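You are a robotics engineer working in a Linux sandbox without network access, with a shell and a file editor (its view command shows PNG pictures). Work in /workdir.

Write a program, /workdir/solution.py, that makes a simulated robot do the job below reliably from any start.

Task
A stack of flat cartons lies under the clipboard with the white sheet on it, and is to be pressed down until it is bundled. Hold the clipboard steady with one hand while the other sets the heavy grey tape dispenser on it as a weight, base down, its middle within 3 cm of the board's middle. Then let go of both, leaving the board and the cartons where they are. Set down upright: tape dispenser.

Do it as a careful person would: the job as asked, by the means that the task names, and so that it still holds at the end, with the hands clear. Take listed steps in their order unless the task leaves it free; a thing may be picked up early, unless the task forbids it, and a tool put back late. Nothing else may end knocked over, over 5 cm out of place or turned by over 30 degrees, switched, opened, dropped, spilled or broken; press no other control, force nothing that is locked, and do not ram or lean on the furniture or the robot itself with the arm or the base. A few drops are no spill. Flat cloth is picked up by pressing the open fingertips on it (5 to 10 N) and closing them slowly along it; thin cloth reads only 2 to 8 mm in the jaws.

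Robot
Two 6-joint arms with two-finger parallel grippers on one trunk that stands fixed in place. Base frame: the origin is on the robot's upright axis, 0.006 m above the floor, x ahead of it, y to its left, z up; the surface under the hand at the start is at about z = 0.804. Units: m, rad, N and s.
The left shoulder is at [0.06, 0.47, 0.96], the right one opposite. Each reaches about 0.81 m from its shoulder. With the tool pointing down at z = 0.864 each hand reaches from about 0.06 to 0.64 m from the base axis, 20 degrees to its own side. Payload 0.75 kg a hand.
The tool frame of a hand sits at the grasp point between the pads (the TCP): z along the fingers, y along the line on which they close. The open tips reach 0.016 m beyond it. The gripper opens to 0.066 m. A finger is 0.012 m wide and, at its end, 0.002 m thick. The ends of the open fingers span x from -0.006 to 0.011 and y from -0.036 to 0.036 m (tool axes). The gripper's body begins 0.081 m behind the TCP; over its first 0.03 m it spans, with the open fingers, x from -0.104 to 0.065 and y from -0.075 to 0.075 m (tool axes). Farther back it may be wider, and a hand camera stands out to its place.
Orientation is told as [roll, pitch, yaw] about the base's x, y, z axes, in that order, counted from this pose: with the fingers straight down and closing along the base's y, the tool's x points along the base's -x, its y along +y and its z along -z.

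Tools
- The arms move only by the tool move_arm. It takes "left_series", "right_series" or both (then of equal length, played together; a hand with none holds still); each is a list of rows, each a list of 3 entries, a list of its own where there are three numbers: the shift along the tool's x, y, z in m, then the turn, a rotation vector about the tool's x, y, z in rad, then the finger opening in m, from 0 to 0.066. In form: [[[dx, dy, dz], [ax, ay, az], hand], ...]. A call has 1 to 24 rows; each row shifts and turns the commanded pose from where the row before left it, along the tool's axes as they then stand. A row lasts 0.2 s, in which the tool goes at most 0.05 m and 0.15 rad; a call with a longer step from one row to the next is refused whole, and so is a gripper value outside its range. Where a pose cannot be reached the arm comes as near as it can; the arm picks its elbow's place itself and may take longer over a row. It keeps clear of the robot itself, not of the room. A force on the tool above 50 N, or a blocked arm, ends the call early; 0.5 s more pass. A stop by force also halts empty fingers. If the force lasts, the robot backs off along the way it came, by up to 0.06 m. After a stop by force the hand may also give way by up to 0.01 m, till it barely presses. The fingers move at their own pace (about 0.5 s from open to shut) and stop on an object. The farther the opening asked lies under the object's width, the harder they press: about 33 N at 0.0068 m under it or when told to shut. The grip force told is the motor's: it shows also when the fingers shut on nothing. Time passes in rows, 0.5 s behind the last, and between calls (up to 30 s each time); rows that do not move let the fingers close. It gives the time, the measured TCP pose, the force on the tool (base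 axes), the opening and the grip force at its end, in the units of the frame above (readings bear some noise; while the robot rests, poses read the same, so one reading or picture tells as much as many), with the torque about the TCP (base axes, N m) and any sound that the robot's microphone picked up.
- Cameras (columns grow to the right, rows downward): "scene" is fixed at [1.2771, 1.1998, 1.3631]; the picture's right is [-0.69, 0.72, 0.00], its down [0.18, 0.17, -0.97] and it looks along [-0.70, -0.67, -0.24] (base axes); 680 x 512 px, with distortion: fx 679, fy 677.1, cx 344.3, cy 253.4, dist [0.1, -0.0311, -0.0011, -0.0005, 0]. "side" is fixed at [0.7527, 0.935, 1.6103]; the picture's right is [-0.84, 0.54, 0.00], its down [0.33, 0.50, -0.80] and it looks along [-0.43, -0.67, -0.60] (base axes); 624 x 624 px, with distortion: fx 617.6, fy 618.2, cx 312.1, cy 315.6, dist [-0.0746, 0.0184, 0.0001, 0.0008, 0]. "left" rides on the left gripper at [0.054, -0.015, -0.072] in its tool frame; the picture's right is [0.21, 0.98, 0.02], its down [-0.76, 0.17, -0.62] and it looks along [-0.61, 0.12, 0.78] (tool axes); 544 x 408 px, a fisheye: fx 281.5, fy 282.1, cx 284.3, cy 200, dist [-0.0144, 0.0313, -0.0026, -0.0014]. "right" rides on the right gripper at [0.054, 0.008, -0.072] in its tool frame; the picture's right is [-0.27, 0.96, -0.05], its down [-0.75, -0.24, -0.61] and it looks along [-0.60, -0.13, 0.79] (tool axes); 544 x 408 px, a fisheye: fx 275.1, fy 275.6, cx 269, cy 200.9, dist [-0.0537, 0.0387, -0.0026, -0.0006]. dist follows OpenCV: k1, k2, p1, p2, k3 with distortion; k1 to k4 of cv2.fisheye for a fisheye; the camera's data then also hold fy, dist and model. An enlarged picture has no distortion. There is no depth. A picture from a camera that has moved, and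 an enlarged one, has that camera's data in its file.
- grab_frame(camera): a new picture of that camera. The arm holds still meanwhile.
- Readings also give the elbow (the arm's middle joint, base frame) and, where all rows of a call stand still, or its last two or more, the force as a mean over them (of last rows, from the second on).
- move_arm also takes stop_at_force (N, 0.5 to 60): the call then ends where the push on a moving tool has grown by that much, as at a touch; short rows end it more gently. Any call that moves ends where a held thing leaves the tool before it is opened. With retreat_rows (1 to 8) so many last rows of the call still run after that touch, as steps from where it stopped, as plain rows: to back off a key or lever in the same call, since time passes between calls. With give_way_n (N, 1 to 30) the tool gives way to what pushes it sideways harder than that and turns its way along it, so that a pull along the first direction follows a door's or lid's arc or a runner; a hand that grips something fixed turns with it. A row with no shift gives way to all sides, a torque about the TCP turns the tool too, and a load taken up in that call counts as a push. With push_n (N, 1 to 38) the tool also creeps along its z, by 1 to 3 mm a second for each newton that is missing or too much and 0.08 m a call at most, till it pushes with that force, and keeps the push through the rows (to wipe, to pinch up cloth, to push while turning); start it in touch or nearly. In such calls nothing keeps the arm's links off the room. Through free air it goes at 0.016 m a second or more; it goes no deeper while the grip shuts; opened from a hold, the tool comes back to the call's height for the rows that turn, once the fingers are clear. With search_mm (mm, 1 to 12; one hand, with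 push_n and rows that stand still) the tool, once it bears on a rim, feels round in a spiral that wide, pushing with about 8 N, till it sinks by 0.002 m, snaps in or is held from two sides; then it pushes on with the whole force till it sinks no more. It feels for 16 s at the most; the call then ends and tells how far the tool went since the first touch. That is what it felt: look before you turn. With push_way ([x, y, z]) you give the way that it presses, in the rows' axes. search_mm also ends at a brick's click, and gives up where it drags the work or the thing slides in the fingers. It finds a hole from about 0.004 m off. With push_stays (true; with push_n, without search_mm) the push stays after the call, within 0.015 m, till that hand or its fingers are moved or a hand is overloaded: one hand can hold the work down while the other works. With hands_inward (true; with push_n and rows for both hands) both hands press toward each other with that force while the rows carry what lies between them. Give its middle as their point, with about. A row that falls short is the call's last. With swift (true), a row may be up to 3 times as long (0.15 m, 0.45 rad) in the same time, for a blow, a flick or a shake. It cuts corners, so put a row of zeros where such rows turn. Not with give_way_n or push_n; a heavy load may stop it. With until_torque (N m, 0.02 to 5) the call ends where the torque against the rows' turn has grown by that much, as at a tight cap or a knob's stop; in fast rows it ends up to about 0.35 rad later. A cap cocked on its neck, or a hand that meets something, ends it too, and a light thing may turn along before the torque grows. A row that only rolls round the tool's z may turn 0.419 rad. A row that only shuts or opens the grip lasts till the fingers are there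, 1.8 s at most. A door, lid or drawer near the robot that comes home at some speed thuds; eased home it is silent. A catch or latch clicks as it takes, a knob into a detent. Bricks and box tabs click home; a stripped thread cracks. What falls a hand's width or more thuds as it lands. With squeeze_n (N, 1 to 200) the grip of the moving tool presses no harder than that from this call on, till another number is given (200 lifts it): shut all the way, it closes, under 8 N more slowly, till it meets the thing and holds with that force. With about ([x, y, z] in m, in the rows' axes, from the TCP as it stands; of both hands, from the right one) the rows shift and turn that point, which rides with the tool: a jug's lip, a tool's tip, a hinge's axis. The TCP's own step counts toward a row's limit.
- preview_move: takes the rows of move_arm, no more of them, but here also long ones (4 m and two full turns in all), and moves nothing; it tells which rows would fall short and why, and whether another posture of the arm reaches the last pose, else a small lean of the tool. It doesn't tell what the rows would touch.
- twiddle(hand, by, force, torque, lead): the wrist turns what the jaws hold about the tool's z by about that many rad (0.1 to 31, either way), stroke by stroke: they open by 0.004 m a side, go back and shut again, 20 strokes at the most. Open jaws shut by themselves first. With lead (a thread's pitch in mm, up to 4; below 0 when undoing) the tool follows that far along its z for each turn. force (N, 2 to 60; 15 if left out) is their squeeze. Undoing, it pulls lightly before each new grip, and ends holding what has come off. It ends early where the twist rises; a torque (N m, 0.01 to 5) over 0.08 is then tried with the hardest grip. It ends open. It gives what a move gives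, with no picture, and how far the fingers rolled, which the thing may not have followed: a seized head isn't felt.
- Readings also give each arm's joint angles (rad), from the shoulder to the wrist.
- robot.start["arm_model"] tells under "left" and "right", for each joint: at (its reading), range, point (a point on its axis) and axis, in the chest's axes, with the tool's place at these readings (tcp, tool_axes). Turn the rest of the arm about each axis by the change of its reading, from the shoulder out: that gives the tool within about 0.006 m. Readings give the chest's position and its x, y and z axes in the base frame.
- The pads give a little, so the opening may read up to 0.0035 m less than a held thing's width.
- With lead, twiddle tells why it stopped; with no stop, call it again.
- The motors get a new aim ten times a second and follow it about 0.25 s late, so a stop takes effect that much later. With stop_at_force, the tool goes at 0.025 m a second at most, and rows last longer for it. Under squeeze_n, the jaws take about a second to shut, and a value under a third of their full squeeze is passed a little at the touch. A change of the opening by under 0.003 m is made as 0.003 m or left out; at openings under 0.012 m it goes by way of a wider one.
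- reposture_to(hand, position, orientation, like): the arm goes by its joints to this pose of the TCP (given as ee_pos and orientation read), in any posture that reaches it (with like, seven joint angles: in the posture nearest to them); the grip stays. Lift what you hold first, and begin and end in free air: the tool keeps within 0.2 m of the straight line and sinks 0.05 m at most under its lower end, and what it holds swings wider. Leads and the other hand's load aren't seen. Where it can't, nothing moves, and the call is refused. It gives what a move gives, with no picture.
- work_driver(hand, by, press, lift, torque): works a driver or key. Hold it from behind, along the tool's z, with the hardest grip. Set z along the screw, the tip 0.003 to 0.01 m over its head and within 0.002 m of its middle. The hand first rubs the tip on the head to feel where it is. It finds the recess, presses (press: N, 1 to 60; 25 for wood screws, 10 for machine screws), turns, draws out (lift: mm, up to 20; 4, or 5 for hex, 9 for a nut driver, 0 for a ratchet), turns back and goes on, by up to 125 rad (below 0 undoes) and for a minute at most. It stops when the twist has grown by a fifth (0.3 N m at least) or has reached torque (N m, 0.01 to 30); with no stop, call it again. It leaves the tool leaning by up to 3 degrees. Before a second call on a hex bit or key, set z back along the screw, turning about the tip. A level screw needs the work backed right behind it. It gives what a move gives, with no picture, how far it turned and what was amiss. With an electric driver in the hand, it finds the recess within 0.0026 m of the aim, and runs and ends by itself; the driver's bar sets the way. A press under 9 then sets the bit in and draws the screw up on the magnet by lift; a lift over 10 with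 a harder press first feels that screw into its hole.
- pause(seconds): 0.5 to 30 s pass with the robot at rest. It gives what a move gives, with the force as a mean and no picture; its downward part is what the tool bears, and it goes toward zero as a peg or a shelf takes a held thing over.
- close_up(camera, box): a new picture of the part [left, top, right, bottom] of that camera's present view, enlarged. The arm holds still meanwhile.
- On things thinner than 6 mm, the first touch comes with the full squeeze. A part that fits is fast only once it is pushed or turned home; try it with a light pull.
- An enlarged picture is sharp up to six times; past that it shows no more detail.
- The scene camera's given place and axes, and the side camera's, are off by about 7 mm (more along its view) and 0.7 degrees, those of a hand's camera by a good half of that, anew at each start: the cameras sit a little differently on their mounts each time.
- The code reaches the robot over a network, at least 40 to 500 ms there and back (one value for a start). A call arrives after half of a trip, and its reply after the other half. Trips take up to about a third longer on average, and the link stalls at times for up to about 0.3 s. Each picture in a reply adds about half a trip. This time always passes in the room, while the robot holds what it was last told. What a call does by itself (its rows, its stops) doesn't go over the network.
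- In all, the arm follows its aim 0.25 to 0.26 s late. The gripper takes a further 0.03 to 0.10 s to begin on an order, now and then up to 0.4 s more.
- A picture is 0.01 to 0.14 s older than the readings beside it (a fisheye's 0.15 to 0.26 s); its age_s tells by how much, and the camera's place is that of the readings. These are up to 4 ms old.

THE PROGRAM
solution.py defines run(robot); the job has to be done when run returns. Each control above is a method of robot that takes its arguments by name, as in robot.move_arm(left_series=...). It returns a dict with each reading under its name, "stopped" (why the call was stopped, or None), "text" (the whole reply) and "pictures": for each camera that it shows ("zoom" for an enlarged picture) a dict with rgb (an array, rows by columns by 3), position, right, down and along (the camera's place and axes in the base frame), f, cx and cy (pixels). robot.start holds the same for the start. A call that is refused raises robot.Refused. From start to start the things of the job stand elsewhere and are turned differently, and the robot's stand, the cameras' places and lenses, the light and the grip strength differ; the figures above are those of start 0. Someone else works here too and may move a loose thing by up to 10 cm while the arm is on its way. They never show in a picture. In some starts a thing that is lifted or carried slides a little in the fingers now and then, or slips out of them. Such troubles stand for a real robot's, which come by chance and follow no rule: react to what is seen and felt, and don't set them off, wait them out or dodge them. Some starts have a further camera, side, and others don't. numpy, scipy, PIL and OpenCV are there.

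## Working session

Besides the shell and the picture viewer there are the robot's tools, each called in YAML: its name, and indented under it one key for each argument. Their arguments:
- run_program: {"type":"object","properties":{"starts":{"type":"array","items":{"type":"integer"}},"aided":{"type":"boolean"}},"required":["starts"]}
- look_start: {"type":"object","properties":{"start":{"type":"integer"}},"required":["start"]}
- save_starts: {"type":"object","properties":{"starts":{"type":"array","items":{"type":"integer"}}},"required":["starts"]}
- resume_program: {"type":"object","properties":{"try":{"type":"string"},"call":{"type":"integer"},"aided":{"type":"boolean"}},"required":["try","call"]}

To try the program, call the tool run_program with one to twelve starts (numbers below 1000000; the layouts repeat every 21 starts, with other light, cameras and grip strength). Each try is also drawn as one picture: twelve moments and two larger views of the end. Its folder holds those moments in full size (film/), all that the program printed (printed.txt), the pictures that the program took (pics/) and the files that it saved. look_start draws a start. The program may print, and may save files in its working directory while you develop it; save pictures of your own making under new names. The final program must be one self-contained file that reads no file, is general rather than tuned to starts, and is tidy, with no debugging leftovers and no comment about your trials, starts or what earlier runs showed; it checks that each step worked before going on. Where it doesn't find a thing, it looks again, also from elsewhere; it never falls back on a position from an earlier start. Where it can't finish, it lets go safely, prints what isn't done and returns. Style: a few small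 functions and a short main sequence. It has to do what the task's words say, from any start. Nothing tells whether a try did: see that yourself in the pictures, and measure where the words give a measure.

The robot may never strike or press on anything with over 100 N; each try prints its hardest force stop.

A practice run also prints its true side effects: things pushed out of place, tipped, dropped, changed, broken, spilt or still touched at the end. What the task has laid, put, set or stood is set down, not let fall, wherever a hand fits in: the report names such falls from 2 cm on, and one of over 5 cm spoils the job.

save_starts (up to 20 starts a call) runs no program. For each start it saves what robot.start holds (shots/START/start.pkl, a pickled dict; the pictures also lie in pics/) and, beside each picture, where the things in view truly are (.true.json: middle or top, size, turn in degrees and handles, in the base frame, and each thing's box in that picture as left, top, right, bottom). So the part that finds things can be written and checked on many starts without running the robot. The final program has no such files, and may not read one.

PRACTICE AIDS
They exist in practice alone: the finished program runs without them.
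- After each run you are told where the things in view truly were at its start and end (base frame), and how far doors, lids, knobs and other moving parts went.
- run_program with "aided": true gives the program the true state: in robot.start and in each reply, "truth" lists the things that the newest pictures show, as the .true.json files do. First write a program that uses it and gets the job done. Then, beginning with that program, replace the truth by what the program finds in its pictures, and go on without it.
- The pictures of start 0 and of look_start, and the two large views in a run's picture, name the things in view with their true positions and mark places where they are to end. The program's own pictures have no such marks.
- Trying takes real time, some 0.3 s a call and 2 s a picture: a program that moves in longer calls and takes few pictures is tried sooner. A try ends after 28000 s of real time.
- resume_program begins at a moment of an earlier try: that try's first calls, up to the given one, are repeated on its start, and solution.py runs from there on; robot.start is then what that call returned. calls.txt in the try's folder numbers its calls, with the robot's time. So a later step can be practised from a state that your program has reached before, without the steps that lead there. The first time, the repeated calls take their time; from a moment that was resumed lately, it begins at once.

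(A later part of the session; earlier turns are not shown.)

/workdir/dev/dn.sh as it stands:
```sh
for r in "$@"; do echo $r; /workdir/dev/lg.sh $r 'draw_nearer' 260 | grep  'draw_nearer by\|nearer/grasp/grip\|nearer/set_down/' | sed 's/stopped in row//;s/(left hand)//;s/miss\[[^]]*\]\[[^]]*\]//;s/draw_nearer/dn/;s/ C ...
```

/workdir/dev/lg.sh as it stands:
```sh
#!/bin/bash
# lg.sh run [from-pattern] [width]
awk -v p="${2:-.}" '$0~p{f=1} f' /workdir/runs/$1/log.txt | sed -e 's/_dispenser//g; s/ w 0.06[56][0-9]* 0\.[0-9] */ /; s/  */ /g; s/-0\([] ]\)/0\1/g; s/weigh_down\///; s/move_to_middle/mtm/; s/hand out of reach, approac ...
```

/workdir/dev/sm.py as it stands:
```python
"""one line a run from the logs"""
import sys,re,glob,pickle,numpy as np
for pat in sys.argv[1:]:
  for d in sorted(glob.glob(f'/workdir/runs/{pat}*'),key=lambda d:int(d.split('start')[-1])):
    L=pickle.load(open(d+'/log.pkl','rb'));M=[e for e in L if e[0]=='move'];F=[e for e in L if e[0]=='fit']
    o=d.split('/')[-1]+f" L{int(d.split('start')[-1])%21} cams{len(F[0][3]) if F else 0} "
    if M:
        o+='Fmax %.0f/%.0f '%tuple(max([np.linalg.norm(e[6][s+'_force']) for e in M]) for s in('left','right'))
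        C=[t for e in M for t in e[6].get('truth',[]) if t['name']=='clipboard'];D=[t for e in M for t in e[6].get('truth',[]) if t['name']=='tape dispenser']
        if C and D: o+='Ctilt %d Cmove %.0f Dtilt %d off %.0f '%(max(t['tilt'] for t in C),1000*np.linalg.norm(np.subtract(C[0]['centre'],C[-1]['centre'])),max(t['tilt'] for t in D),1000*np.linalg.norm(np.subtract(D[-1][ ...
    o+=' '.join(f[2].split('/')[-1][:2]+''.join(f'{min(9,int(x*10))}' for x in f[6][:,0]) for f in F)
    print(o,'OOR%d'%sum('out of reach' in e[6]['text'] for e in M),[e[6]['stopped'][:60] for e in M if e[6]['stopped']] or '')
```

run_program:
  starts: [36,15,37,40]
  aided: true

```text
start 36: the program ran to its end; ended at 255 s after 116 calls; force stops 0; side effects: none; picture: runs/025_start36/film.png
truly, at the start (base frame, m): tape dispenser middle [0.551, 0.149, 0.753], turned -106.0 degrees; clipboard middle [0.525, -0.114, 0.814], turned 174.0 degrees; puzzle box middle [0.525, -0.114, 0.752], turned 174.0 degrees; left mouse button middle [0.51, -0.356, 0.738], slid to -0.0 (shut 0.0, open 0.001); computer mouse middle [0.488, -0.37, 0.735], turned -90.0 degrees; mouse wheel middle [0.514, -0.37, 0.74], turned to 0.0 degrees (shut 0.0, open 360.0); blue screen cloth middle [0.428, 0.319, 0.722], its own corners [[0.511, 0.388, 0.722], [0.363, 0.401, 0.721], [0.35, 0.255, 0.721], [0.496, 0.241, 0.721]], 100% lying open; right mouse button middle [0.511, -0.384, 0.739], slid to -0.0 (shut 0.0, open 0.001); second binder clip lever middle [0.443, -0.49, 0.741], turned to -0.0 degrees (shut 0.0, open 38.0); binder clip middle [0.443, -0.484, 0.731], turned 0.0 degrees; black dish middle [0.462, -0.491, 0.739], turned 174.0 degrees; first binder clip lever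 middle [0.482, -0.492, 0.741], turned to -0.0 degrees (shut 0.0, open 38.0); red jar lid middle [0.711, 0.242, 0.813], turned -116.0 degrees; top desk drawer middle [0.513, 0.045, 0.591], slid to 0.0 (shut 0.0, open 0.367)
truly, at the end (base frame, m): tape dispenser middle [0.523, -0.112, 0.844], turned -52.0 degrees; clipboard middle [0.526, -0.114, 0.814], turned 174.0 degrees; computer mouse middle [0.488, -0.37, 0.735], turned -90.0 degrees; left mouse button middle [0.51, -0.356, 0.738], slid to -0.0 (shut 0.0, open 0.001); right mouse button middle [0.511, -0.384, 0.739], slid to -0.0 (shut 0.0, open 0.001); puzzle box middle [0.525, -0.114, 0.752], turned 174.0 degrees; second binder clip lever middle [0.443, -0.49, 0.741], turned to -0.0 degrees (shut 0.0, open 38.0); binder clip middle [0.443, -0.484, 0.731], turned 0.0 degrees; black dish middle [0.462, -0.491, 0.739], turned 174.0 degrees; first binder clip lever middle [0.482, -0.492, 0.741], turned to -0.0 degrees (shut 0.0, open 38.0); binder clip middle [0.483, -0.498, 0.731], turned -178.0 degrees; keyboard esc key middle [0.204, -0.414, 0.655], slid to -0.0 (shut 0.0, open 0.003); keyboard tick key middle [0.181, -0.411, 0.654], slid to -0.0 (shut 0.0, open 0.003); keyboard f one key middle [0.199, -0.451, 0.655], slid to -0.0 (shut 0.0, open 0.003); keyboard one key middle [0.178, -0.429, 0.654], slid to -0.0 (shut 0.0, open 0.003); keyboard tab key middle [0.162, -0.413, 0.652], slid to -0.0 (shut 0.0, open 0.003)
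truly, parts that move: left mouse button slides from 0 (shut) to 1 (open) mm: -0 at the start, -0 to -0 on the way, -0 at the end; mouse wheel turns from 0 (shut) to 360 (open) degrees: 0 at the start, 0 to 0 on the way, 0 at the end; right mouse button slides from 0 (shut) to 1 (open) mm: -0 at the start, -0 to -0 on the way, -0 at the end; second binder clip lever turns from 0 (shut) to 38 (open) degrees: -0 at the start, -0 to -0 on the way, -0 at the end; first binder clip lever turns from 0 (shut) to 38 (open) degrees: -0 at the start, -0 to -0 on the way, -0 at the end; top desk drawer slides from 0 (shut) to 367 (open) mm: 0 at the start, 0 to 0 on the way, 0 at the end; keyboard esc key slides from 0 (shut) to 3 (open) mm: -0 at the start, -0 to -0 on the way, -0 at the end; keyboard tick key slides from 0 (shut) to 3 (open) mm: -0 at the start, -0 to -0 on the way, -0 at the end
Starting over: stopped in row 24 (left hand): the held thing left the tool; the commanded pose is now the measured one
Done: the dispenser stands 2 mm from the board's middle.

start 15: the program ran to its end; ended at 294 s after 128 calls; force stops 0; side effects: none; picture: runs/025_start15/film.png
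truly, at the start (base frame, m): tape dispenser middle [0.551, 0.149, 0.753], turned -106.0 degrees; clipboard middle [0.525, -0.114, 0.814], turned 174.0 degrees; puzzle box middle [0.525, -0.114, 0.752], turned 174.0 degrees; left mouse button middle [0.51, -0.356, 0.738], slid to -0.0 (shut 0.0, open 0.001); computer mouse middle [0.488, -0.37, 0.735], turned -90.0 degrees; mouse wheel middle [0.514, -0.37, 0.74], turned to 0.0 degrees (shut 0.0, open 360.0); right mouse button middle [0.511, -0.384, 0.739], slid to -0.0 (shut 0.0, open 0.001); blue screen cloth middle [0.428, 0.319, 0.722], its own corners [[0.511, 0.388, 0.722], [0.363, 0.401, 0.721], [0.35, 0.255, 0.721], [0.496, 0.241, 0.721]], 100% lying open; second binder clip lever middle [0.443, -0.49, 0.741], turned to -0.0 degrees (shut 0.0, open 38.0); binder clip middle [0.443, -0.484, 0.731], turned 0.0 degrees; black dish middle [0.462, -0.491, 0.739], turned 174.0 degrees; first binder clip lever middle [0.482, -0.492, 0.741], turned to -0.0 degrees (shut 0.0, open 38.0); binder clip middle [0.483, -0.498, 0.731], turned -178.0 degrees
truly, at the end (base frame, m): tape dispenser middle [0.525, -0.113, 0.844], turned -52.0 degrees; clipboard middle [0.525, -0.114, 0.814], turned 174.0 degrees; computer mouse middle [0.488, -0.37, 0.735], turned -90.0 degrees; left mouse button middle [0.51, -0.356, 0.738], slid to -0.0 (shut 0.0, open 0.001); mouse wheel middle [0.514, -0.37, 0.74], turned to 0.0 degrees (shut 0.0, open 360.0); right mouse button middle [0.511, -0.384, 0.739], slid to -0.0 (shut 0.0, open 0.001); puzzle box middle [0.525, -0.114, 0.752], turned 174.0 degrees; binder clip middle [0.443, -0.484, 0.731], turned 0.0 degrees; black dish middle [0.462, -0.491, 0.739], turned 174.0 degrees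; first binder clip lever middle [0.482, -0.492, 0.741], turned to -0.0 degrees (shut 0.0, open 38.0); binder clip middle [0.483, -0.498, 0.731], turned -178.0 degrees; keyboard esc key middle [0.204, -0.414, 0.655], slid to -0.0 (shut 0.0, open 0.003); keyboard tick key middle [0.18, -0.411, 0.654], slid to -0.0 (shut 0.0, open 0.003); keyboard f one key middle [0.199, -0.451, 0.655], slid to -0.0 (shut 0.0, open 0.003); keyboard one key middle [0.178, -0.429, 0.654], slid to -0.0 (shut 0.0, open 0.003); keyboard tab key middle [0.162, -0.413, 0.652], slid to -0.0 (shut 0.0, open 0.003)
truly, parts that move: left mouse button slides from 0 (shut) to 1 (open) mm: -0 at the start, -0 to -0 on the way, -0 at the end; mouse wheel turns from 0 (shut) to 360 (open) degrees: 0 at the start, 0 to 0 on the way, 0 at the end; right mouse button slides from 0 (shut) to 1 (open) mm: -0 at the start, -0 to -0 on the way, -0 at the end; second binder clip lever turns from 0 (shut) to 38 (open) degrees: -0 at the start, -0 to -0 on the way, -0 at the end; first binder clip lever turns from 0 (shut) to 38 (open) degrees: -0 at the start, -0 to -0 on the way, -0 at the end; keyboard esc key slides from 0 (shut) to 3 (open) mm: -0 at the start, -0 to -0 on the way, -0 at the end; keyboard tick key slides from 0 (shut) to 3 (open) mm: -0 at the start, -0 to -0 on the way, -0 at the end; keyboard f one key slides from 0 (shut) to 3 (open) mm: -0 at the start, -0 to -0 on the way, -0 at the end
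Done: the dispenser stands 2 mm from the board's middle.

start 37: the program ran to its end; ended at 196 s after 90 calls; force stops 0; side effects: none; picture: runs/025_start37/film.png
truly, at the start (base frame, m): tape dispenser middle [0.662, 0.179, 0.825], turned -91.0 degrees; clipboard middle [0.546, -0.051, 0.891], turned 175.0 degrees; computer mouse middle [0.455, -0.316, 0.806], turned -111.0 degrees; left mouse button middle [0.483, -0.31, 0.81], slid to -0.0 (shut 0.0, open 0.001); puzzle box middle [0.546, -0.051, 0.824], turned 175.0 degrees; mouse wheel middle [0.481, -0.326, 0.811], turned to 0.0 degrees (shut 0.0, open 360.0); right mouse button middle [0.473, -0.339, 0.81], slid to -0.0 (shut 0.0, open 0.001); coiled handset cord middle [0.556, 0.55, 0.802]; blue screen cloth middle [0.435, 0.415, 0.791], its own corners [[0.524, 0.491, 0.792], [0.364, 0.503, 0.791], [0.351, 0.344, 0.791], [0.509, 0.332, 0.791]], 100% lying open; keyboard esc key middle [0.204, -0.381, 0.72], slid to -0.0 (shut 0.0, open 0.004); black dish middle [0.484, -0.46, 0.81], turned 175.0 degrees; keyboard tick key middle [0.178, -0.378, 0.718], slid to -0.0 (shut 0.0, open 0.004); first binder clip lever middle [0.506, -0.461, 0.812], turned to -0.0 degrees (shut 0.0, open 38.0); keyboard tab key middle [0.158, -0.38, 0.717], slid to -0.0 (shut 0.0, open 0.004); keyboard one key middle [0.176, -0.397, 0.718], slid to -0.0 (shut 0.0, open 0.004)
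truly, at the end (base frame, m): tape dispenser middle [0.55, -0.048, 0.923], turned -46.0 degrees; clipboard middle [0.546, -0.051, 0.891], turned 175.0 degrees; computer mouse middle [0.455, -0.316, 0.806], turned -111.0 degrees; left mouse button middle [0.483, -0.31, 0.81], slid to -0.0 (shut 0.0, open 0.001); mouse wheel middle [0.481, -0.326, 0.811], turned to 0.0 degrees (shut 0.0, open 360.0); right mouse button middle [0.473, -0.339, 0.81], slid to -0.0 (shut 0.0, open 0.001); puzzle box middle [0.546, -0.051, 0.824], turned 175.0 degrees; second binder clip lever middle [0.463, -0.459, 0.812], turned to -0.0 degrees (shut 0.0, open 38.0); binder clip middle [0.463, -0.453, 0.802], turned 1.0 degrees; black dish middle [0.484, -0.46, 0.81], turned 175.0 degrees; first binder clip lever middle [0.506, -0.461, 0.812], turned to -0.0 degrees (shut 0.0, open 38.0); binder clip middle [0.506, -0.467, 0.802], turned -177.0 degrees; keyboard esc key middle [0.204, -0.381, 0.72], slid to -0.0 (shut 0.0, open 0.004); keyboard tick key middle [0.178, -0.378, 0.718], slid to -0.0 (shut 0.0, open 0.004); keyboard f one key middle [0.199, -0.42, 0.72], slid to -0.0 (shut 0.0, open 0.004); keyboard one key middle [0.176, -0.397, 0.718], slid to -0.0 (shut 0.0, open 0.004)
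truly, parts that move: left mouse button slides from 0 (shut) to 1 (open) mm: -0 at the start, -0 to -0 on the way, -0 at the end; mouse wheel turns from 0 (shut) to 360 (open) degrees: 0 at the start, 0 to 0 on the way, 0 at the end; right mouse button slides from 0 (shut) to 1 (open) mm: -0 at the start, -0 to -0 on the way, -0 at the end; keyboard esc key slides from 0 (shut) to 4 (open) mm: -0 at the start, -0 to -0 on the way, -0 at the end; keyboard tick key slides from 0 (shut) to 4 (open) mm: -0 at the start, -0 to -0 on the way, -0 at the end; first binder clip lever turns from 0 (shut) to 38 (open) degrees: -0 at the start, -0 to -0 on the way, -0 at the end; keyboard tab key slides from 0 (shut) to 4 (open) mm: -0 at the start, -0 to -0 on the way, -0 at the end; keyboard one key slides from 0 (shut) to 4 (open) mm: -0 at the start, -0 to -0 on the way, -0 at the end
Done: the dispenser stands 4 mm from the board's middle.

start 40: the program ran to its end; ended at 217 s after 99 calls; force stops 0; side effects: none; picture: runs/025_start40/film.png
truly, at the start (base frame, m): tape dispenser middle [0.596, 0.143, 0.754], turned -107.0 degrees; clipboard middle [0.522, -0.073, 0.814], turned 177.0 degrees; puzzle box middle [0.522, -0.073, 0.753], turned 177.0 degrees; blue screen cloth middle [0.409, 0.35, 0.723], its own corners [[0.488, 0.421, 0.723], [0.342, 0.428, 0.722], [0.334, 0.283, 0.722], [0.479, 0.276, 0.722]], 100% lying open; computer mouse middle [0.525, -0.327, 0.737], turned -121.0 degrees; left mouse button middle [0.551, -0.326, 0.74], slid to -0.0 (shut 0.0, open 0.001); mouse wheel middle [0.546, -0.34, 0.741], turned to 0.0 degrees (shut 0.0, open 360.0); right mouse button middle [0.536, -0.35, 0.74], slid to -0.0 (shut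 0.0, open 0.001); second binder clip lever middle [0.456, -0.446, 0.742], turned to -0.0 degrees (shut 0.0, open 38.0); binder clip middle [0.456, -0.441, 0.732], turned 3.0 degrees; red jar lid middle [0.652, -0.364, 0.813], turned 79.0 degrees; black dish middle [0.475, -0.447, 0.74], turned 177.0 degrees
truly, at the end (base frame, m): tape dispenser middle [0.523, -0.077, 0.843], turned -50.0 degrees; clipboard middle [0.522, -0.073, 0.814], turned 177.0 degrees; computer mouse middle [0.525, -0.327, 0.737], turned -121.0 degrees; right mouse button middle [0.536, -0.35, 0.74], slid to -0.0 (shut 0.0, open 0.001); left mouse button middle [0.551, -0.326, 0.74], slid to -0.0 (shut 0.0, open 0.001); mouse wheel middle [0.546, -0.34, 0.741], turned to 0.0 degrees (shut 0.0, open 360.0); puzzle box middle [0.522, -0.073, 0.753], turned 177.0 degrees; second binder clip lever middle [0.456, -0.446, 0.742], turned to -0.0 degrees (shut 0.0, open 38.0); binder clip middle [0.456, -0.441, 0.732], turned 3.0 degrees; black dish middle [0.475, -0.447, 0.74], turned 177.0 degrees; first binder clip lever middle [0.495, -0.447, 0.742], turned to -0.0 degrees (shut 0.0, open 38.0); binder clip middle [0.496, -0.453, 0.732], turned -175.0 degrees; red jar lid middle [0.652, -0.364, 0.813], turned 79.0 degrees; white jar middle [0.652, -0.364, 0.77], turned 79.0 degrees; keyboard esc key middle [0.218, -0.382, 0.658], slid to -0.0 (shut 0.0, open 0.003); keyboard tick key middle [0.195, -0.379, 0.656], slid to -0.0 (shut 0.0, open 0.003)
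truly, parts that move: left mouse button slides from 0 (shut) to 1 (open) mm: -0 at the start, -0 to -0 on the way, -0 at the end; mouse wheel turns from 0 (shut) to 360 (open) degrees: 0 at the start, 0 to 0 on the way, 0 at the end; right mouse button slides from 0 (shut) to 1 (open) mm: -0 at the start, -0 to -0 on the way, -0 at the end; second binder clip lever turns from 0 (shut) to 38 (open) degrees: -0 at the start, -0 to -0 on the way, -0 at the end; first binder clip lever turns from 0 (shut) to 38 (open) degrees: -0 at the start, -0 to -0 on the way, -0 at the end; keyboard esc key slides from 0 (shut) to 3 (open) mm: -0 at the start, -0 to -0 on the way, -0 at the end; keyboard tick key slides from 0 (shut) to 3 (open) mm: -0 at the start, -0 to -0 on the way, -0 at the end; keyboard f one key slides from 0 (shut) to 3 (open) mm: -0 at the start, -0 to -0 on the way, -0 at the end
Done: the dispenser stands 4 mm from the board's middle.
```

```bash
cd /workdir && dev/dn.sh $(ls runs | grep ^025); python dev/sm.py 025 | cut -c1-200
```

```text
025_start15
31 82s l dn/grasp/grip by [0 0 0] at [564.9 227.1 773.5] lag [0 0 4] F [-3 3 6] w 0.016 33.2 T[555 147 753] y-109.0 t0
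32 86s l dn by [0 0 40] at [555.1 231.2 780.1]  lag [-9 4 -30] F [7 -2 -15] w 0.0158 32.3 T[543 154 757] y-112.0 t3
33 90s l dn by [-11 1 -7] at [544.3 232.1 775.9]  lag [-9 4 -27] F [20 -10 -14] w 0.0157 32.8 T[541 151 755] y-105.0 t1
39 98s l n/dn/set_down/loosen/grip by [0 0 0] at [552.9 226.6 772.5] lag [0 -1 4] F [-2 1 5] w 0.0295 0.1
60 146s l dn/grasp/grip by [0 0 0] at [559.0 220.6 772.8] lag [0 -2 2] F [-14 7 4] w 0.0162 32.8 T[553 141 754] y-109.0 t1
61 149s l dn by [0 0 40] at [548.8 226.5 778.8]  lag [-10 4 -32] F [-1 0 -16] w 0.0158 33.1 T[539 149 757] y-112.0 t4
62 153s l dn by [-11 -1 -6] at [540.7 226.1 775.9]  lag [-8 5 -29] F [20 -10 -14] w 0.0157 32.9 T[540 146 756] y-105.0 t4
69 163s l n/dn/set_down/loosen/grip by [0 0 0] at [550.1 218.8 769.4] lag [2 -3 7] F [-3 1 8] w 0.0295 0.1 T[548 137 753] y-106.0 t0
025_start36
31 77s l dn/grasp/grip by [0 0 0] at [552.8 223.5 773.9] lag [-1 -2 4] F [-12 5 5] w 0.0168 32.7 T[554 146 754] y-106.0 t2
32 80s l dn by [0 0 40] at [543.9 228.4 781.4]  lag [-10 3 -28] F [5 -1 -15] w 0.0159 33.2 T[541 153 758] y-111.0 t6
33 84s l dn by [-12 0 -7] at [533.5 228.6 776.5]  lag [-8 4 -26] F [20 -10 -13] w 0.0157 32.8 T[538 150 756] y-105.0 t4
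39 91s l n/dn/set_down/loosen/grip by [0 0 0] at [542.5 222.8 772.9] lag [1 -2 6] F [2 -1 6] w 0.0296 0.0 T[546 143 753] y-107.0 t0
025_start37
30 70s l dn/grasp/grip by [0 0 0] at [642.5 256.7 855.5] lag [-1 5 -6] F [-5 2 4] w 0.0185 28.9 T[666 176 825] y-92.0 t0
31 73s l dn by [0 0 40] at [639.3 258.4 868.0]  lag [-4 6 -33] F [-15 6 -10] w 0.0182 28.7 T[659 178 832] y-94.0 t6
34 86s l dn by [-93 25 -13] at [548.0 278.2 862.3]  lag [-2 1 -26] F [20 -12 -8] w 0.0171 29.3 T[604 215 828] y-62.0 t3
39 92s l n/dn/set_down/loosen/grip by [0 0 0] at [549.7 278.3 855.5] lag [0 1 -5] F [5 -4 3] w 0.0311 0.1 T[607 214 825] y-62.0 t0
025_start40
32 78s l dn/grasp/grip by [0 0 0] at [611.8 201.5 777.8] lag [0 -2 3] F [-12 5 4] w 0.0159 32.8 T[599 140 754] y-111.0 t0
33 82s l dn by [0 0 40] at [602.1 206.7 780.4]  lag [-10 3 -34] F [9 -5 -14] w 0.0155 33.6 T[587 146 755] y-113.0 t2
36 94s l dn by [-64 22 -3] at [540.4 229.3 784.2]  lag [-7 4 -28] F [16 -8 -16] w 0.0153 33.5 T[556 169 757] y-84.0 t2
43 102s l n/dn/set_down/loosen/grip by [0 0 0] at [547.1 224.6 774.0] lag [-1 -1 4] F [-11 6 7] w 0.0295 0.1
025_start15 L15 cams4 Fmax 36/19 Ctilt 1 Cmove 0 Dtilt 8 off 1 su9999 pi999 pi9 lo8 gr9 gr8 lo8 gr9 gr8 lo8 gr8 gr8 lo78 lo78 lo7 8 OOR0 
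025_start36 L15 cams4 Fmax 33/20 Ctilt 0 Cmove 1 Dtilt 10 off 4 su9999 pi999 pi9 lo8 gr9 gr8 lo9 gr8 gr8 lo9 gr8 gr8 lo88 lo88 lo7 7 OOR0 ['stopped in row 24 (left hand): the held thing left the tool;
025_start37 L16 cams4 Fmax 34/19 Ctilt 1 Cmove 0 Dtilt 6 off 5 su0999 pi999 pi9 lo8 gr8 gr9 lo8 gr8 gr8 lo78 lo88 lo7 8 OOR0 
025_start40 L19 cams4 Fmax 40/17 Ctilt 0 Cmove 0 Dtilt 3 off 4 su9999 pi999 pi9 lo8 gr8 gr9 lo8 gr8 gr8 lo76 lo97 lo8 8 OOR0 
```

```bash
cd /workdir && ls dev && cat dev/mk.sh && wc -l dev/vision.py dev/find.py dev/act.py dev/wrap.py && cat dev/act.py
```

```text
a.png
act.py
act_v1.py
act_v2.py
base.py
dn.sh
e1.py
e2.py
e3.py
e4.py
find.py
full.py
kin.py
lg.sh
mk.sh
mont.py
pm.py
rect.py
rl.py
scene.png
show.sh
side.png
sm.py
summ.py
summ2.py
t1.py
t10.py
t11.py
t12.py
t13.py
t14.py
t15.py
t16.py
t2.py
t3.py
t3.txt
t4.py
t4.txt
t5.py
t6.py
t7.py
t8.py
t9.py
vision.py
vt.py
wrap.py
#!/bin/bash
cd /workdir; cat dev/vision.py dev/find.py dev/act.py > dev/full.py
if [ "$1" = final ]; then cp dev/full.py solution.py; else cat dev/full.py dev/wrap.py > solution.py; fi
python -c "import solution"
  321 dev/vision.py
   63 dev/find.py
  467 dev/act.py
   70 dev/wrap.py
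  921 total


# ---------------------------------------------------------------- cameras and hands

OPEN = 0.066
PALM, WRIST = (0, 0, -0.1), (0, 0, -0.2)  # in the tool frame
REACH, EASY_REACH = 0.587, 0.565  # from a shoulder to its wrist
LEVERS = (0.53, 0.505, 0.48)  # level distances from a shoulder to its palm at which to try lifting
FOREARM, LOWEST_ELBOW = 0.3, (0.3, 0.056)  # out and up from the shoulder, at that joint's end stop
WRIST_DOWN, WRIST_UP = (0, 1.5, 0), (-0.4, -1.1, 1.7)  # the last three joint angles, roughly
LOOKOUTS = np.radians((-50, -20, 45))  # bearings from a shoulder, outward
LIGHT_TOUCH, FIRM_TOUCH = 3, 12  # newtons
BRISK, GENTLE, CREEP = 0.03, 0.012, 0.006  # metres a row


class Trouble(Exception):
    """A step did not work."""


class FixedCamera:
    def __init__(self, robot, name):
        self.robot, self.name, self.error = robot, name, np.zeros(6)

    def view_of(self, picture):
        return View(picture, nudged(camera_of(picture), self.error), (0.007, 0.012))

    def view(self, around=None):
        """A new view, enlarged around a point if one is given and in sight."""
        if around is not None:
            whole = self.view_of(self.robot.start["pictures"][self.name])
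            point = apply(inv(whole.camera), [around])
            pixel, half = whole.pixels(point), 0.24 * whole.lens[0, 0] / norm(point)
            if whole.shows(pixel)[0]:
                box = np.clip([pixel - half, pixel + half], 0, whole.tones.shape[1::-1]).astype(int)
                return self.view_of(self.robot.close_up(camera=self.name, box=box.ravel().tolist())["pictures"]["zoom"])
        return self.view_of(self.robot.grab_frame(camera=self.name)["pictures"][self.name])


class Hand:
    """One arm with its camera. `error` nudges the pose that is read onto the one that was seen."""

    def __init__(self, robot, name):
        self.robot, self.name, self.reply, self.error = robot, name, robot.start, np.zeros(6)
        self.side = 1 if name == "left" else -1
        self.shoulder = np.array([0.06, 0.47 * self.side, 0.96])
        self.command, self.opening, self.stops = self.reading, OPEN, 0
        self.load = None  # the dispenser's pose in the tool frame
        self.support = None  # the tool's pose when the dispenser last stood on something
        picture = robot.start["pictures"][name]
        self.bracket = View(picture, inv(self.reading) @ camera_of(picture), (0.004, 0.007))
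        fingers = Guess(np.eye(4), shape=fingers_shape(self.width))
        best_fit([self.bracket], [fingers], 12, 24)
        fit([self.bracket], [fingers], 4)

    @property
    def reading(self):
        axes = Rotation.from_euler("xyz", self.reply[self.name + "_orientation"]).as_matrix() @ DOWN
        return frame(self.reply[self.name + "_ee_pos"], axes)

    @property
    def pose(self):
        return nudged(self.reading, self.error)

    @property
    def joints(self):
        return self.reply[self.name + "_joint angles"]

    @property
    def width(self):
        return self.reply[self.name + "_width"]

    @property
    def push(self):
        """How hard the hand presses down, in newtons that include the joints' friction."""
        return self.reply[self.name + "_force"][2]

    def view(self, around=None):
        picture = self.robot.grab_frame(camera=self.name)["pictures"][self.name]
        pose = nudged(camera_of(picture) @ inv(self.bracket.prior), self.error)
        return View(picture, pose, (0.006, 0.05), self.bracket.pose, fingers_shape(self.width))

    def overreach(self, pose, reach=REACH):
        """The level vector by which a pose lies beyond the arm's reach."""
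        arm = apply(nudged(pose, -self.error), WRIST) - self.shoulder
        rises = np.array([arm[2], min(0, arm[2] - LOWEST_ELBOW[1])])
        spans = np.sqrt(np.maximum(0, np.square([reach, FOREARM]) - rises ** 2)) + (0, LOWEST_ELBOW[0])
        return way(yaw_of(arm)) * max(0, norm(arm[:2]) - spans.min())

    def move_by(self, change, pace, **options):
        """Nudges the commanded pose along a straight line, easing in and out.

        Friction can stop a stretched arm in free air, so a single stop only slows the next move.
        """
        if norm(between(self.command, self.reading)[3:]) > 0.25:  # more than sag: the command was not followed
            self.command = self.reading
        count = int(1.6 * max(norm(change[:3]), norm(change[3:]) / 3) / (CREEP / 2 if self.stops else pace)) + 1
        rows, sag = [], between(self.command, self.reading)
        for share in [*np.diff(np.sin(np.linspace(0, np.pi / 2, count + 1)) ** 2), 0]:
            shift, twist = share * np.reshape(change, (2, 3)) @ self.command[:3, :3]
            rows.append([shift.tolist(), twist.tolist(), self.opening])
            self.command = nudged(self.command, share * change)
        for first in range(0, len(rows), 24):
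            self.reply = self.robot.move_arm(**{self.name + "_series": rows[first:first + 24]}, **options)
            if self.reply["stopped"]:
                self.command, self.stops = self.reading, self.stops + 1
                if self.stops > 1 or "held thing" in self.reply["stopped"]:
                    raise Trouble(self.reply["stopped"])
                return
            if self.name + " hand out of reach" in self.reply["text"]:
                self.command = nudged(self.reading, -sag)
                break
        self.stops = 0

    def go(self, target, pace=BRISK, tolerance=0.01, tries=4):
        """Moves as near to a pose as it reaches, making up for sag. Tells whether it got there."""
        target = shifted(target, -self.overreach(target))
        for _ in range(tries):
            self.move_by(between(self.pose, target), pace)
            if norm(between(self.pose, target)[:3]) < tolerance:
                return True
        return False

    def grip(self, opening, **options):
        self.opening = opening
        self.move_by(np.zeros(6), CREEP, **options)

    def loosen(self):
        """Opens just enough to let go, so that fingertips beside the roll cannot jam against the walls."""
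        self.grip(min(OPEN, self.width + 0.014))

    def swing_to(self, target, wrist):
        """Goes through free air by the joints, which lets the wrist pass from one posture to the other."""
        command = nudged(target, -self.error)
        self.reply = self.robot.reposture_to(
            hand=self.name, position=command[:3, 3].tolist(),
            orientation=Rotation.from_matrix(command[:3, :3] @ DOWN).as_euler("xyz").tolist(),
            like=[*self.joints[:4], *wrist])
        self.command = self.reading if self.reply["stopped"] else command
        if self.reply["stopped"]:
            raise Trouble(self.reply["stopped"])

    def go_to_lookout(self, bearing):
        yaw = self.side * bearing
        self.swing_to(tool_pose(self.shoulder + 0.37 * way(yaw) + 0.15 * UP, 0.6 * yaw, 0.15), WRIST_DOWN)


def adopt(cameras, views, things, shares):
    """Keeps what a fit has shown, both about the things and about the cameras that saw them."""
    for camera, view, share in zip(cameras, views, shares.max(axis=1)):
        if share > 0.65:
            camera.error = camera.error + view.change[:6]
            view.prior = view.pose
        view.change = np.zeros(7)
    for thing in things:
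        thing.prior, thing.change = thing.pose, np.zeros(7)


def look(cameras, things, hiding=(), enough=0.65):
    """Takes new pictures and tells whether they show the first thing about where it was."""
    views = [camera.view(things[0].pose[:3, 3]) for camera in cameras]
    shares = best_fit(views, things, 12, 100, hiding)
    seen = shares[:, 0].max() > enough
    if seen:
        adopt(cameras, views, things, shares)
    for thing in things:
        thing.change = np.zeros(7)
    return seen


def survey(hands, fixed):
    """Finds the board and the dispenser, moving the hands to other lookouts as needed."""
    cameras, earlier = [*hands, *fixed], []
    for bearing in (None, *LOOKOUTS):
        for hand in hands if bearing else ():
            hand.go_to_lookout(bearing)
        views = [camera.view() for camera in cameras] + earlier
        earlier = earlier + views[:len(hands)]
        board = spot_board(views)
        if board:
            board.prior = frame(board.pose[:3, 3], board.pose[:3, :3] / board.size)
            adopt(cameras, views, [board], best_fit(views, [board], 8, 40))
            dispenser = spot_dispenser(views, board)
            if dispenser:
                return Guess(board.pose, STANDING, CLIPBOARD), Guess(dispenser.pose, STANDING, DISPENSER)
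    raise Trouble("the clipboard or the dispenser was not found")


# ---------------------------------------------------------------- holding the board

def pinch_pose(hand, board):
    """Level fingers on the board's nearest corner, with the wrist ahead of the robot's stand."""
    corners = apply(board.pose, corners_of(BOARD_HALF - 0.018)) - 0.003 * UP
    corner = corners[np.argmin(norm(corners - hand.shoulder, axis=1))]
    yaw = np.arccos(np.clip((corner[0] - 0.27) / 0.2, 0, 0.7))
    return tool_pose(corner, -hand.side * yaw, np.radians(87), -hand.side * np.pi / 2)


def backed_off(pinch, height=0.0):
    """Short of a level pinch, with the wrist raised a little to keep it off its end stop."""
    return nudged(pinch, np.r_[height * UP - 0.06 * pinch[:3, 2], 0.14 * np.cross(UP, pinch[:3, 2])])


def pinch_board(hand, fixed, board):
    """Closes in on the corner, steering by the hand's camera. Tells whether the fingers hold it."""
    hand.swing_to(backed_off(pinch_pose(hand, board), 0.18), WRIST_UP)
    for cameras, next_height in (([hand, *fixed], 0.065), ([hand], 0.0)):
        if not look(cameras, [board], enough=0.45):
            return False
        board.spread = np.zeros(7)
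        if not hand.go(backed_off(pinch_pose(hand, board), next_height), GENTLE):
            return False
    hand.go(pinch_pose(hand, board), GENTLE, 0.002, 6)
    hand.grip(0, squeeze_n=15)
    return 0.0015 < hand.width < 0.012


def hold_board(hands, fixed):
    """Takes hold of the board with the hand farther from the dispenser."""
    for _ in range(3):
        board, dispenser = survey(hands, fixed)
        carrier, holder = hands if dispenser.pose[1, 3] > board.pose[1, 3] else hands[::-1]
        if holder.overreach(pinch_pose(holder, board)).any():
            raise Trouble(f"the {holder.name} hand cannot reach the clipboard to hold it steady")
        if pinch_board(holder, fixed, board):
            return carrier, holder, dispenser, board
        let_go(holder)
    raise Trouble("the clipboard could not be gripped")


# ---------------------------------------------------------------- moving the dispenser

# Tilt in degrees and mm behind the middle. Held farther back, it pivots and can only be shifted.
CARRYING_GRIPS = [(30, 3), (35, 5), (40, 7), (45, 9), (50, 11), (55, 13), (58, 15)]
SHIFTING_GRIPS = [(58, 30), (58, 40), (58, 50), (58, 60)]


def placing_yaw(hand, board):
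    return yaw_of(board.pose[:3, 3] - hand.shoulder)


def gripping_yaw(hand, dispenser, board):
    """The heading along the dispenser that needs the least turning on the way to the board."""
    along = dispenser.pose[:3, 0]
    return yaw_of(along * np.sign(along @ way(placing_yaw(hand, board))))


def off_middle(dispenser, board):
    return norm(dispenser.pose[:3, 3] - board.pose[:3, 3])


def on_desk(dispenser, board):
    return dispenser.pose[2, 3] < board.pose[2, 3] - STACK / 2


def body_grip(hand, dispenser, board):
    """Across the dispenser's body, as steep and as near its middle as still reaches the board's middle."""
    def across(base, yaw, tilt, back):
        height = np.interp(tilt, (45, 58), (0.025, 0.031))
        return tool_pose(base - back / 1000 * way(yaw) + height * UP, yaw, np.radians(tilt))

    grips = CARRYING_GRIPS + (SHIFTING_GRIPS if off_middle(dispenser, board) < 0.07 else [])
    middle = board.pose[:3, 3], placing_yaw(hand, board)
    grip = min(grips, key=lambda grip: norm(hand.overreach(across(*middle, *grip), EASY_REACH)))
    return across(dispenser.pose[:3, 3], gripping_yaw(hand, dispenser, board), *grip)


def cutter_grip(hand, dispenser):
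    """On the cutter's post from the near side, as steep as still reaches, since a straight wrist loses its way."""
    side = np.sign(dispenser.pose[:3, 1] @ (hand.shoulder - dispenser.pose[:3, 3]))
    tips, yaw = apply(dispenser.pose, (-0.064, 0.009 * side, 0.04)), yaw_of(dispenser.pose[:3, :2] @ (0.14, -side))
    grips = [tool_pose(tips, yaw, tilt) @ frame((-0.004, 0, -0.016)) for tilt in np.radians(range(22, 56))]
    return min(grips, key=lambda grip: norm(hand.overreach(grip, EASY_REACH)))


def locate_dispenser(hand, fixed, dispenser, board):
    """Looks at the dispenser from close above, and searches anew if it is not there."""
    if abs(hand.joints[4]) > np.pi / 2:  # a straight move could wind the wrist on to its end stop
        hand.go_to_lookout(LOOKOUTS[1])
    for bearing in (None, None, *LOOKOUTS, None):
        yaw = gripping_yaw(hand, dispenser, board)
        above = tool_pose(dispenser.pose[:3, 3] - 0.06 * way(yaw) + 0.16 * UP, yaw, 0.2)
        hand.go(shifted(above, -hand.overreach(above, EASY_REACH)), tolerance=0.02)
        if look([hand], [dispenser, board]):
            return
        if bearing:
            hand.go_to_lookout(bearing)
        dispenser.prior = (spot_dispenser([camera.view() for camera in (hand, *fixed)], board) or dispenser).pose
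    raise Trouble("the dispenser was not found standing upright")


def grasp(hand, dispenser, board, grip, width, approach=UP):
    """Comes down on the dispenser in steps, steering by the hand's camera, and closes on that width."""
    for height, enough in ((0.075, 0.6), (0.045, 0.5)):
        expected = dispenser.pose[:3, 3]
        hand.go(shifted(grip(), height * approach), GENTLE, 0.012)
        if not look([hand], [dispenser], [board], enough) or norm(dispenser.pose[:3, 3] - expected) > 0.03:
            raise Trouble("the dispenser is not where it was")
    hand.opening = min(OPEN, width + 0.028)
    for height in (0.04, 0.035, 0.03, 0.024, 0.012, 0, 0, 0):
        arrived = hand.go(shifted(grip(), height * approach), CREEP, 0.007, 1)
        if (height == 0) if arrived else hand.push > FIRM_TOUCH:
            break
    if not arrived:
        raise Trouble("the fingers did not get round the dispenser")
    hand.grip(0)
    hand.load, hand.support = inv(hand.pose) @ dispenser.pose, hand.pose
    if abs(hand.width - width * dispenser.size) > 0.007:
        raise Trouble("the fingers did not close on the dispenser")


def way_out(board, pose):
    """The shift along the board that takes a dispenser at this pose, with fingers beside it, clear of the outline."""
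    corners = apply(inv(board.pose) @ pose, corners_of(DISPENSER_HALF))[:, :2]
    sides = np.copysign(1, corners.mean(axis=0))
    overlaps = BOARD_HALF + (0.02, 0.045) - np.min(corners * sides, axis=0)
    return board.pose[:3, 0] * sides[0] * overlaps[0] * np.all(overlaps > 0)


def upright(pose, height):
    return frame((*pose[:2, 3], height), norm(pose[:3, 0]) * turn(yaw_of(pose[:3, 0]) * UP))


def landed(pose, board):
    """Where a dispenser that is let go at this pose comes to stand."""
    on_board = pose[2, 3] > board.pose[2, 3] - 0.03 and way_out(board, pose).any()
    return upright(pose, board.pose[2, 3] - (0 if on_board else STACK * board.size))


def carry(hand, goal, pace, tries):
    """Takes the dispenser toward a pose and checks that it is still in the fingers."""
    hand.go(goal @ inv(hand.load), pace, 0.005, tries)
    if hand.width < 0.04:
        raise Trouble("the dispenser slipped")


def lifting_place(hand, board, place, tool, lever):
    """Where to tow a dispenser, out from under the board's overhang and to within a lever of the shoulder."""
    grip = inv(place) @ tool
    for _ in range(25):
        place = shifted(place, way_out(board, place) / 5)
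        reading = nudged(place @ grip, -hand.error)
        arm = apply(reading, PALM) - hand.shoulder
        if norm(arm[:2]) > lever:
            step = -0.004 * way(yaw_of(arm))
            place = nudged(place, np.r_[step, np.cross(step, way(yaw_of(reading[:3, 2]))) / DISPENSER_HALF[0]])
    return place


def draw_nearer(hand, dispenser, board):
    """Tows a dispenser whose middle cannot be gripped. The hand bears its near end so that it cannot trip over."""
    slant = UP - cutter_grip(hand, dispenser)[:3, 2] * (1, 1, 0)
    grasp(hand, dispenser, board, lambda: cutter_grip(hand, dispenser), 0.017, slant)
    hand.go(shifted(hand.support, 0.04 * UP), CREEP, tries=1)
    place = lifting_place(hand, board, dispenser.pose, body_grip(hand, dispenser, board), LEVERS[0])
    hand.support = place @ inv(hand.load)
    hand.go(hand.support, CREEP, tries=1)
    set_down(hand)


def look_at_load(hand, fixed, board):
    """Sees how the dispenser sits in the fingers by now. Gives the height of its lowest corner over the board."""
    aloft = Guess(hand.pose @ hand.load, [0.006, 0.006, 0.01, 0.1, 0.1, 0.03, 0], DISPENSER)
    look(fixed, [aloft, board], [Guess(hand.pose, shape=fingers_shape(hand.width))], 0.55)
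    hand.load = inv(hand.pose) @ aloft.pose
    return apply(aloft.pose, corners_of(DISPENSER_HALF))[:, 2].min() - board.pose[2, 3]


def lift(hand, fixed, board, height):
    """Lifts the dispenser off the desk, from nearer by each time that the shoulder stalls."""
    for lever in LEVERS:
        place = lifting_place(hand, board, hand.support @ hand.load, hand.support, lever)
        if not np.allclose(place, hand.support @ hand.load):
            carry(hand, shifted(place, 0.003 * UP), CREEP, 2)
            hand.support = hand.pose
        aloft = upright(place, board.pose[2, 3] + height)
        carry(hand, aloft, CREEP, 1)
        if not hand.stops:
            break
    carry(hand, aloft, CREEP, 4)
    if look_at_load(hand, fixed, board) < 0.013:
        raise Trouble("the dispenser hangs too low")


def move_to_middle(hand, fixed, dispenser, board):
    """Carries the dispenser over from the desk, or shifts it if it already stands on the board."""
    grasp(hand, dispenser, board, lambda: body_grip(hand, dispenser, board), 2 * DISPENSER_HALF[1])
    swing = placing_yaw(hand, board) - gripping_yaw(hand, dispenser, board)
    goal = frame(board.pose[:3, 3], turn(swing * UP) @ dispenser.pose[:3, :3])
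    if on_desk(dispenser, board):
        lift(hand, fixed, board, 0.035)
        carry(hand, shifted(goal, 0.035 * UP), GENTLE, 1)
        look_at_load(hand, fixed, board)
    else:
        carry(hand, shifted(dispenser.pose, 0.012 * UP), CREEP, 3)
        carry(hand, shifted(goal, 0.012 * UP), GENTLE, 1)
    hand.support = goal @ inv(hand.load)
    set_down(hand)


def set_down(hand):
    """Steers what hangs in the fingers over its support and down, till that is felt. Then loosens the grip."""
    for _ in range(40):
        if hand.opening > 0 or hand.width < 0.012:
            return
        change, height = between(hand.pose, shifted(hand.support, -hand.overreach(hand.support))), hand.pose[2, 3]
        above = norm(change[:2]) < 0.04
        near = above and change[2] > -0.01
        change *= not near
        change[2] = -0.007 * above
        hand.move_by(change, CREEP)
        stalled = height - hand.pose[2, 3] < 0.003
        if hand.push > (LIGHT_TOUCH if stalled and near else FIRM_TOUCH if stalled else 1.5 * FIRM_TOUCH):
            hand.loosen()
    raise Trouble("the dispenser found no support")


def let_go(hand):
    """Sets down any load, opens the fingers and moves clear, first backward if one finger is under the board."""
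    set_down(hand)
    if hand.opening == 0 and abs(hand.pose[2, 1]) > 0.7:
        hand.grip(OPEN)
        hand.go(backed_off(hand.pose), GENTLE, 0.005)
    elif hand.opening == 0:
        hand.loosen()
    hand.go(shifted(hand.pose, 0.1 * UP), GENTLE)
    hand.grip(OPEN)
    hand.load = None


def weigh_down(hand, fixed, dispenser, board):
    """Moves the dispenser, again if need be, till it is seen standing on the board's middle."""
    locate_dispenser(hand, fixed, dispenser, board)
    for tolerance in np.linspace(0.016, 0.025, 10):
        covered = on_desk(dispenser, board) and norm(way_out(board, dispenser.pose)) > DISPENSER_HALF[0]
        try:
            if covered or hand.overreach(body_grip(hand, dispenser, board)).any():
                draw_nearer(hand, dispenser, board)
            else:
                move_to_middle(hand, fixed, dispenser, board)
        except Trouble as trouble:
            print("Starting over:", trouble)
            set_down(hand)
        if hand.load is not None:
            dispenser.prior = landed(hand.pose @ hand.load, board)
        let_go(hand)
        locate_dispenser(hand, fixed, dispenser, board)
        if off_middle(dispenser, board) < tolerance:
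            return
    raise Trouble("the dispenser is not on the board's middle")


def run(robot):
    hands = [Hand(robot, name) for name in ("left", "right")]
    fixed = [FixedCamera(robot, name) for name in ("scene", "side") if name in robot.start["pictures"]]
    try:
        carrier, holder, dispenser, board = hold_board(hands, fixed)
        weigh_down(carrier, fixed, dispenser, board)
        let_go(holder)
        if not look([carrier], [dispenser, board], enough=0.55) or off_middle(dispenser, board) > 0.03:
            raise Trouble("the dispenser did not stay on the board's middle")
        let_go(carrier)
        print(f"Done: the dispenser stands {1000 * off_middle(dispenser, board):.0f} mm from the board's middle.")
    except (Trouble, robot.Refused) as trouble:
        print("The clipboard is not weighed down as asked:", trouble)
        for hand in hands:
            with contextlib.suppress(Trouble, robot.Refused):
                let_go(hand)
```

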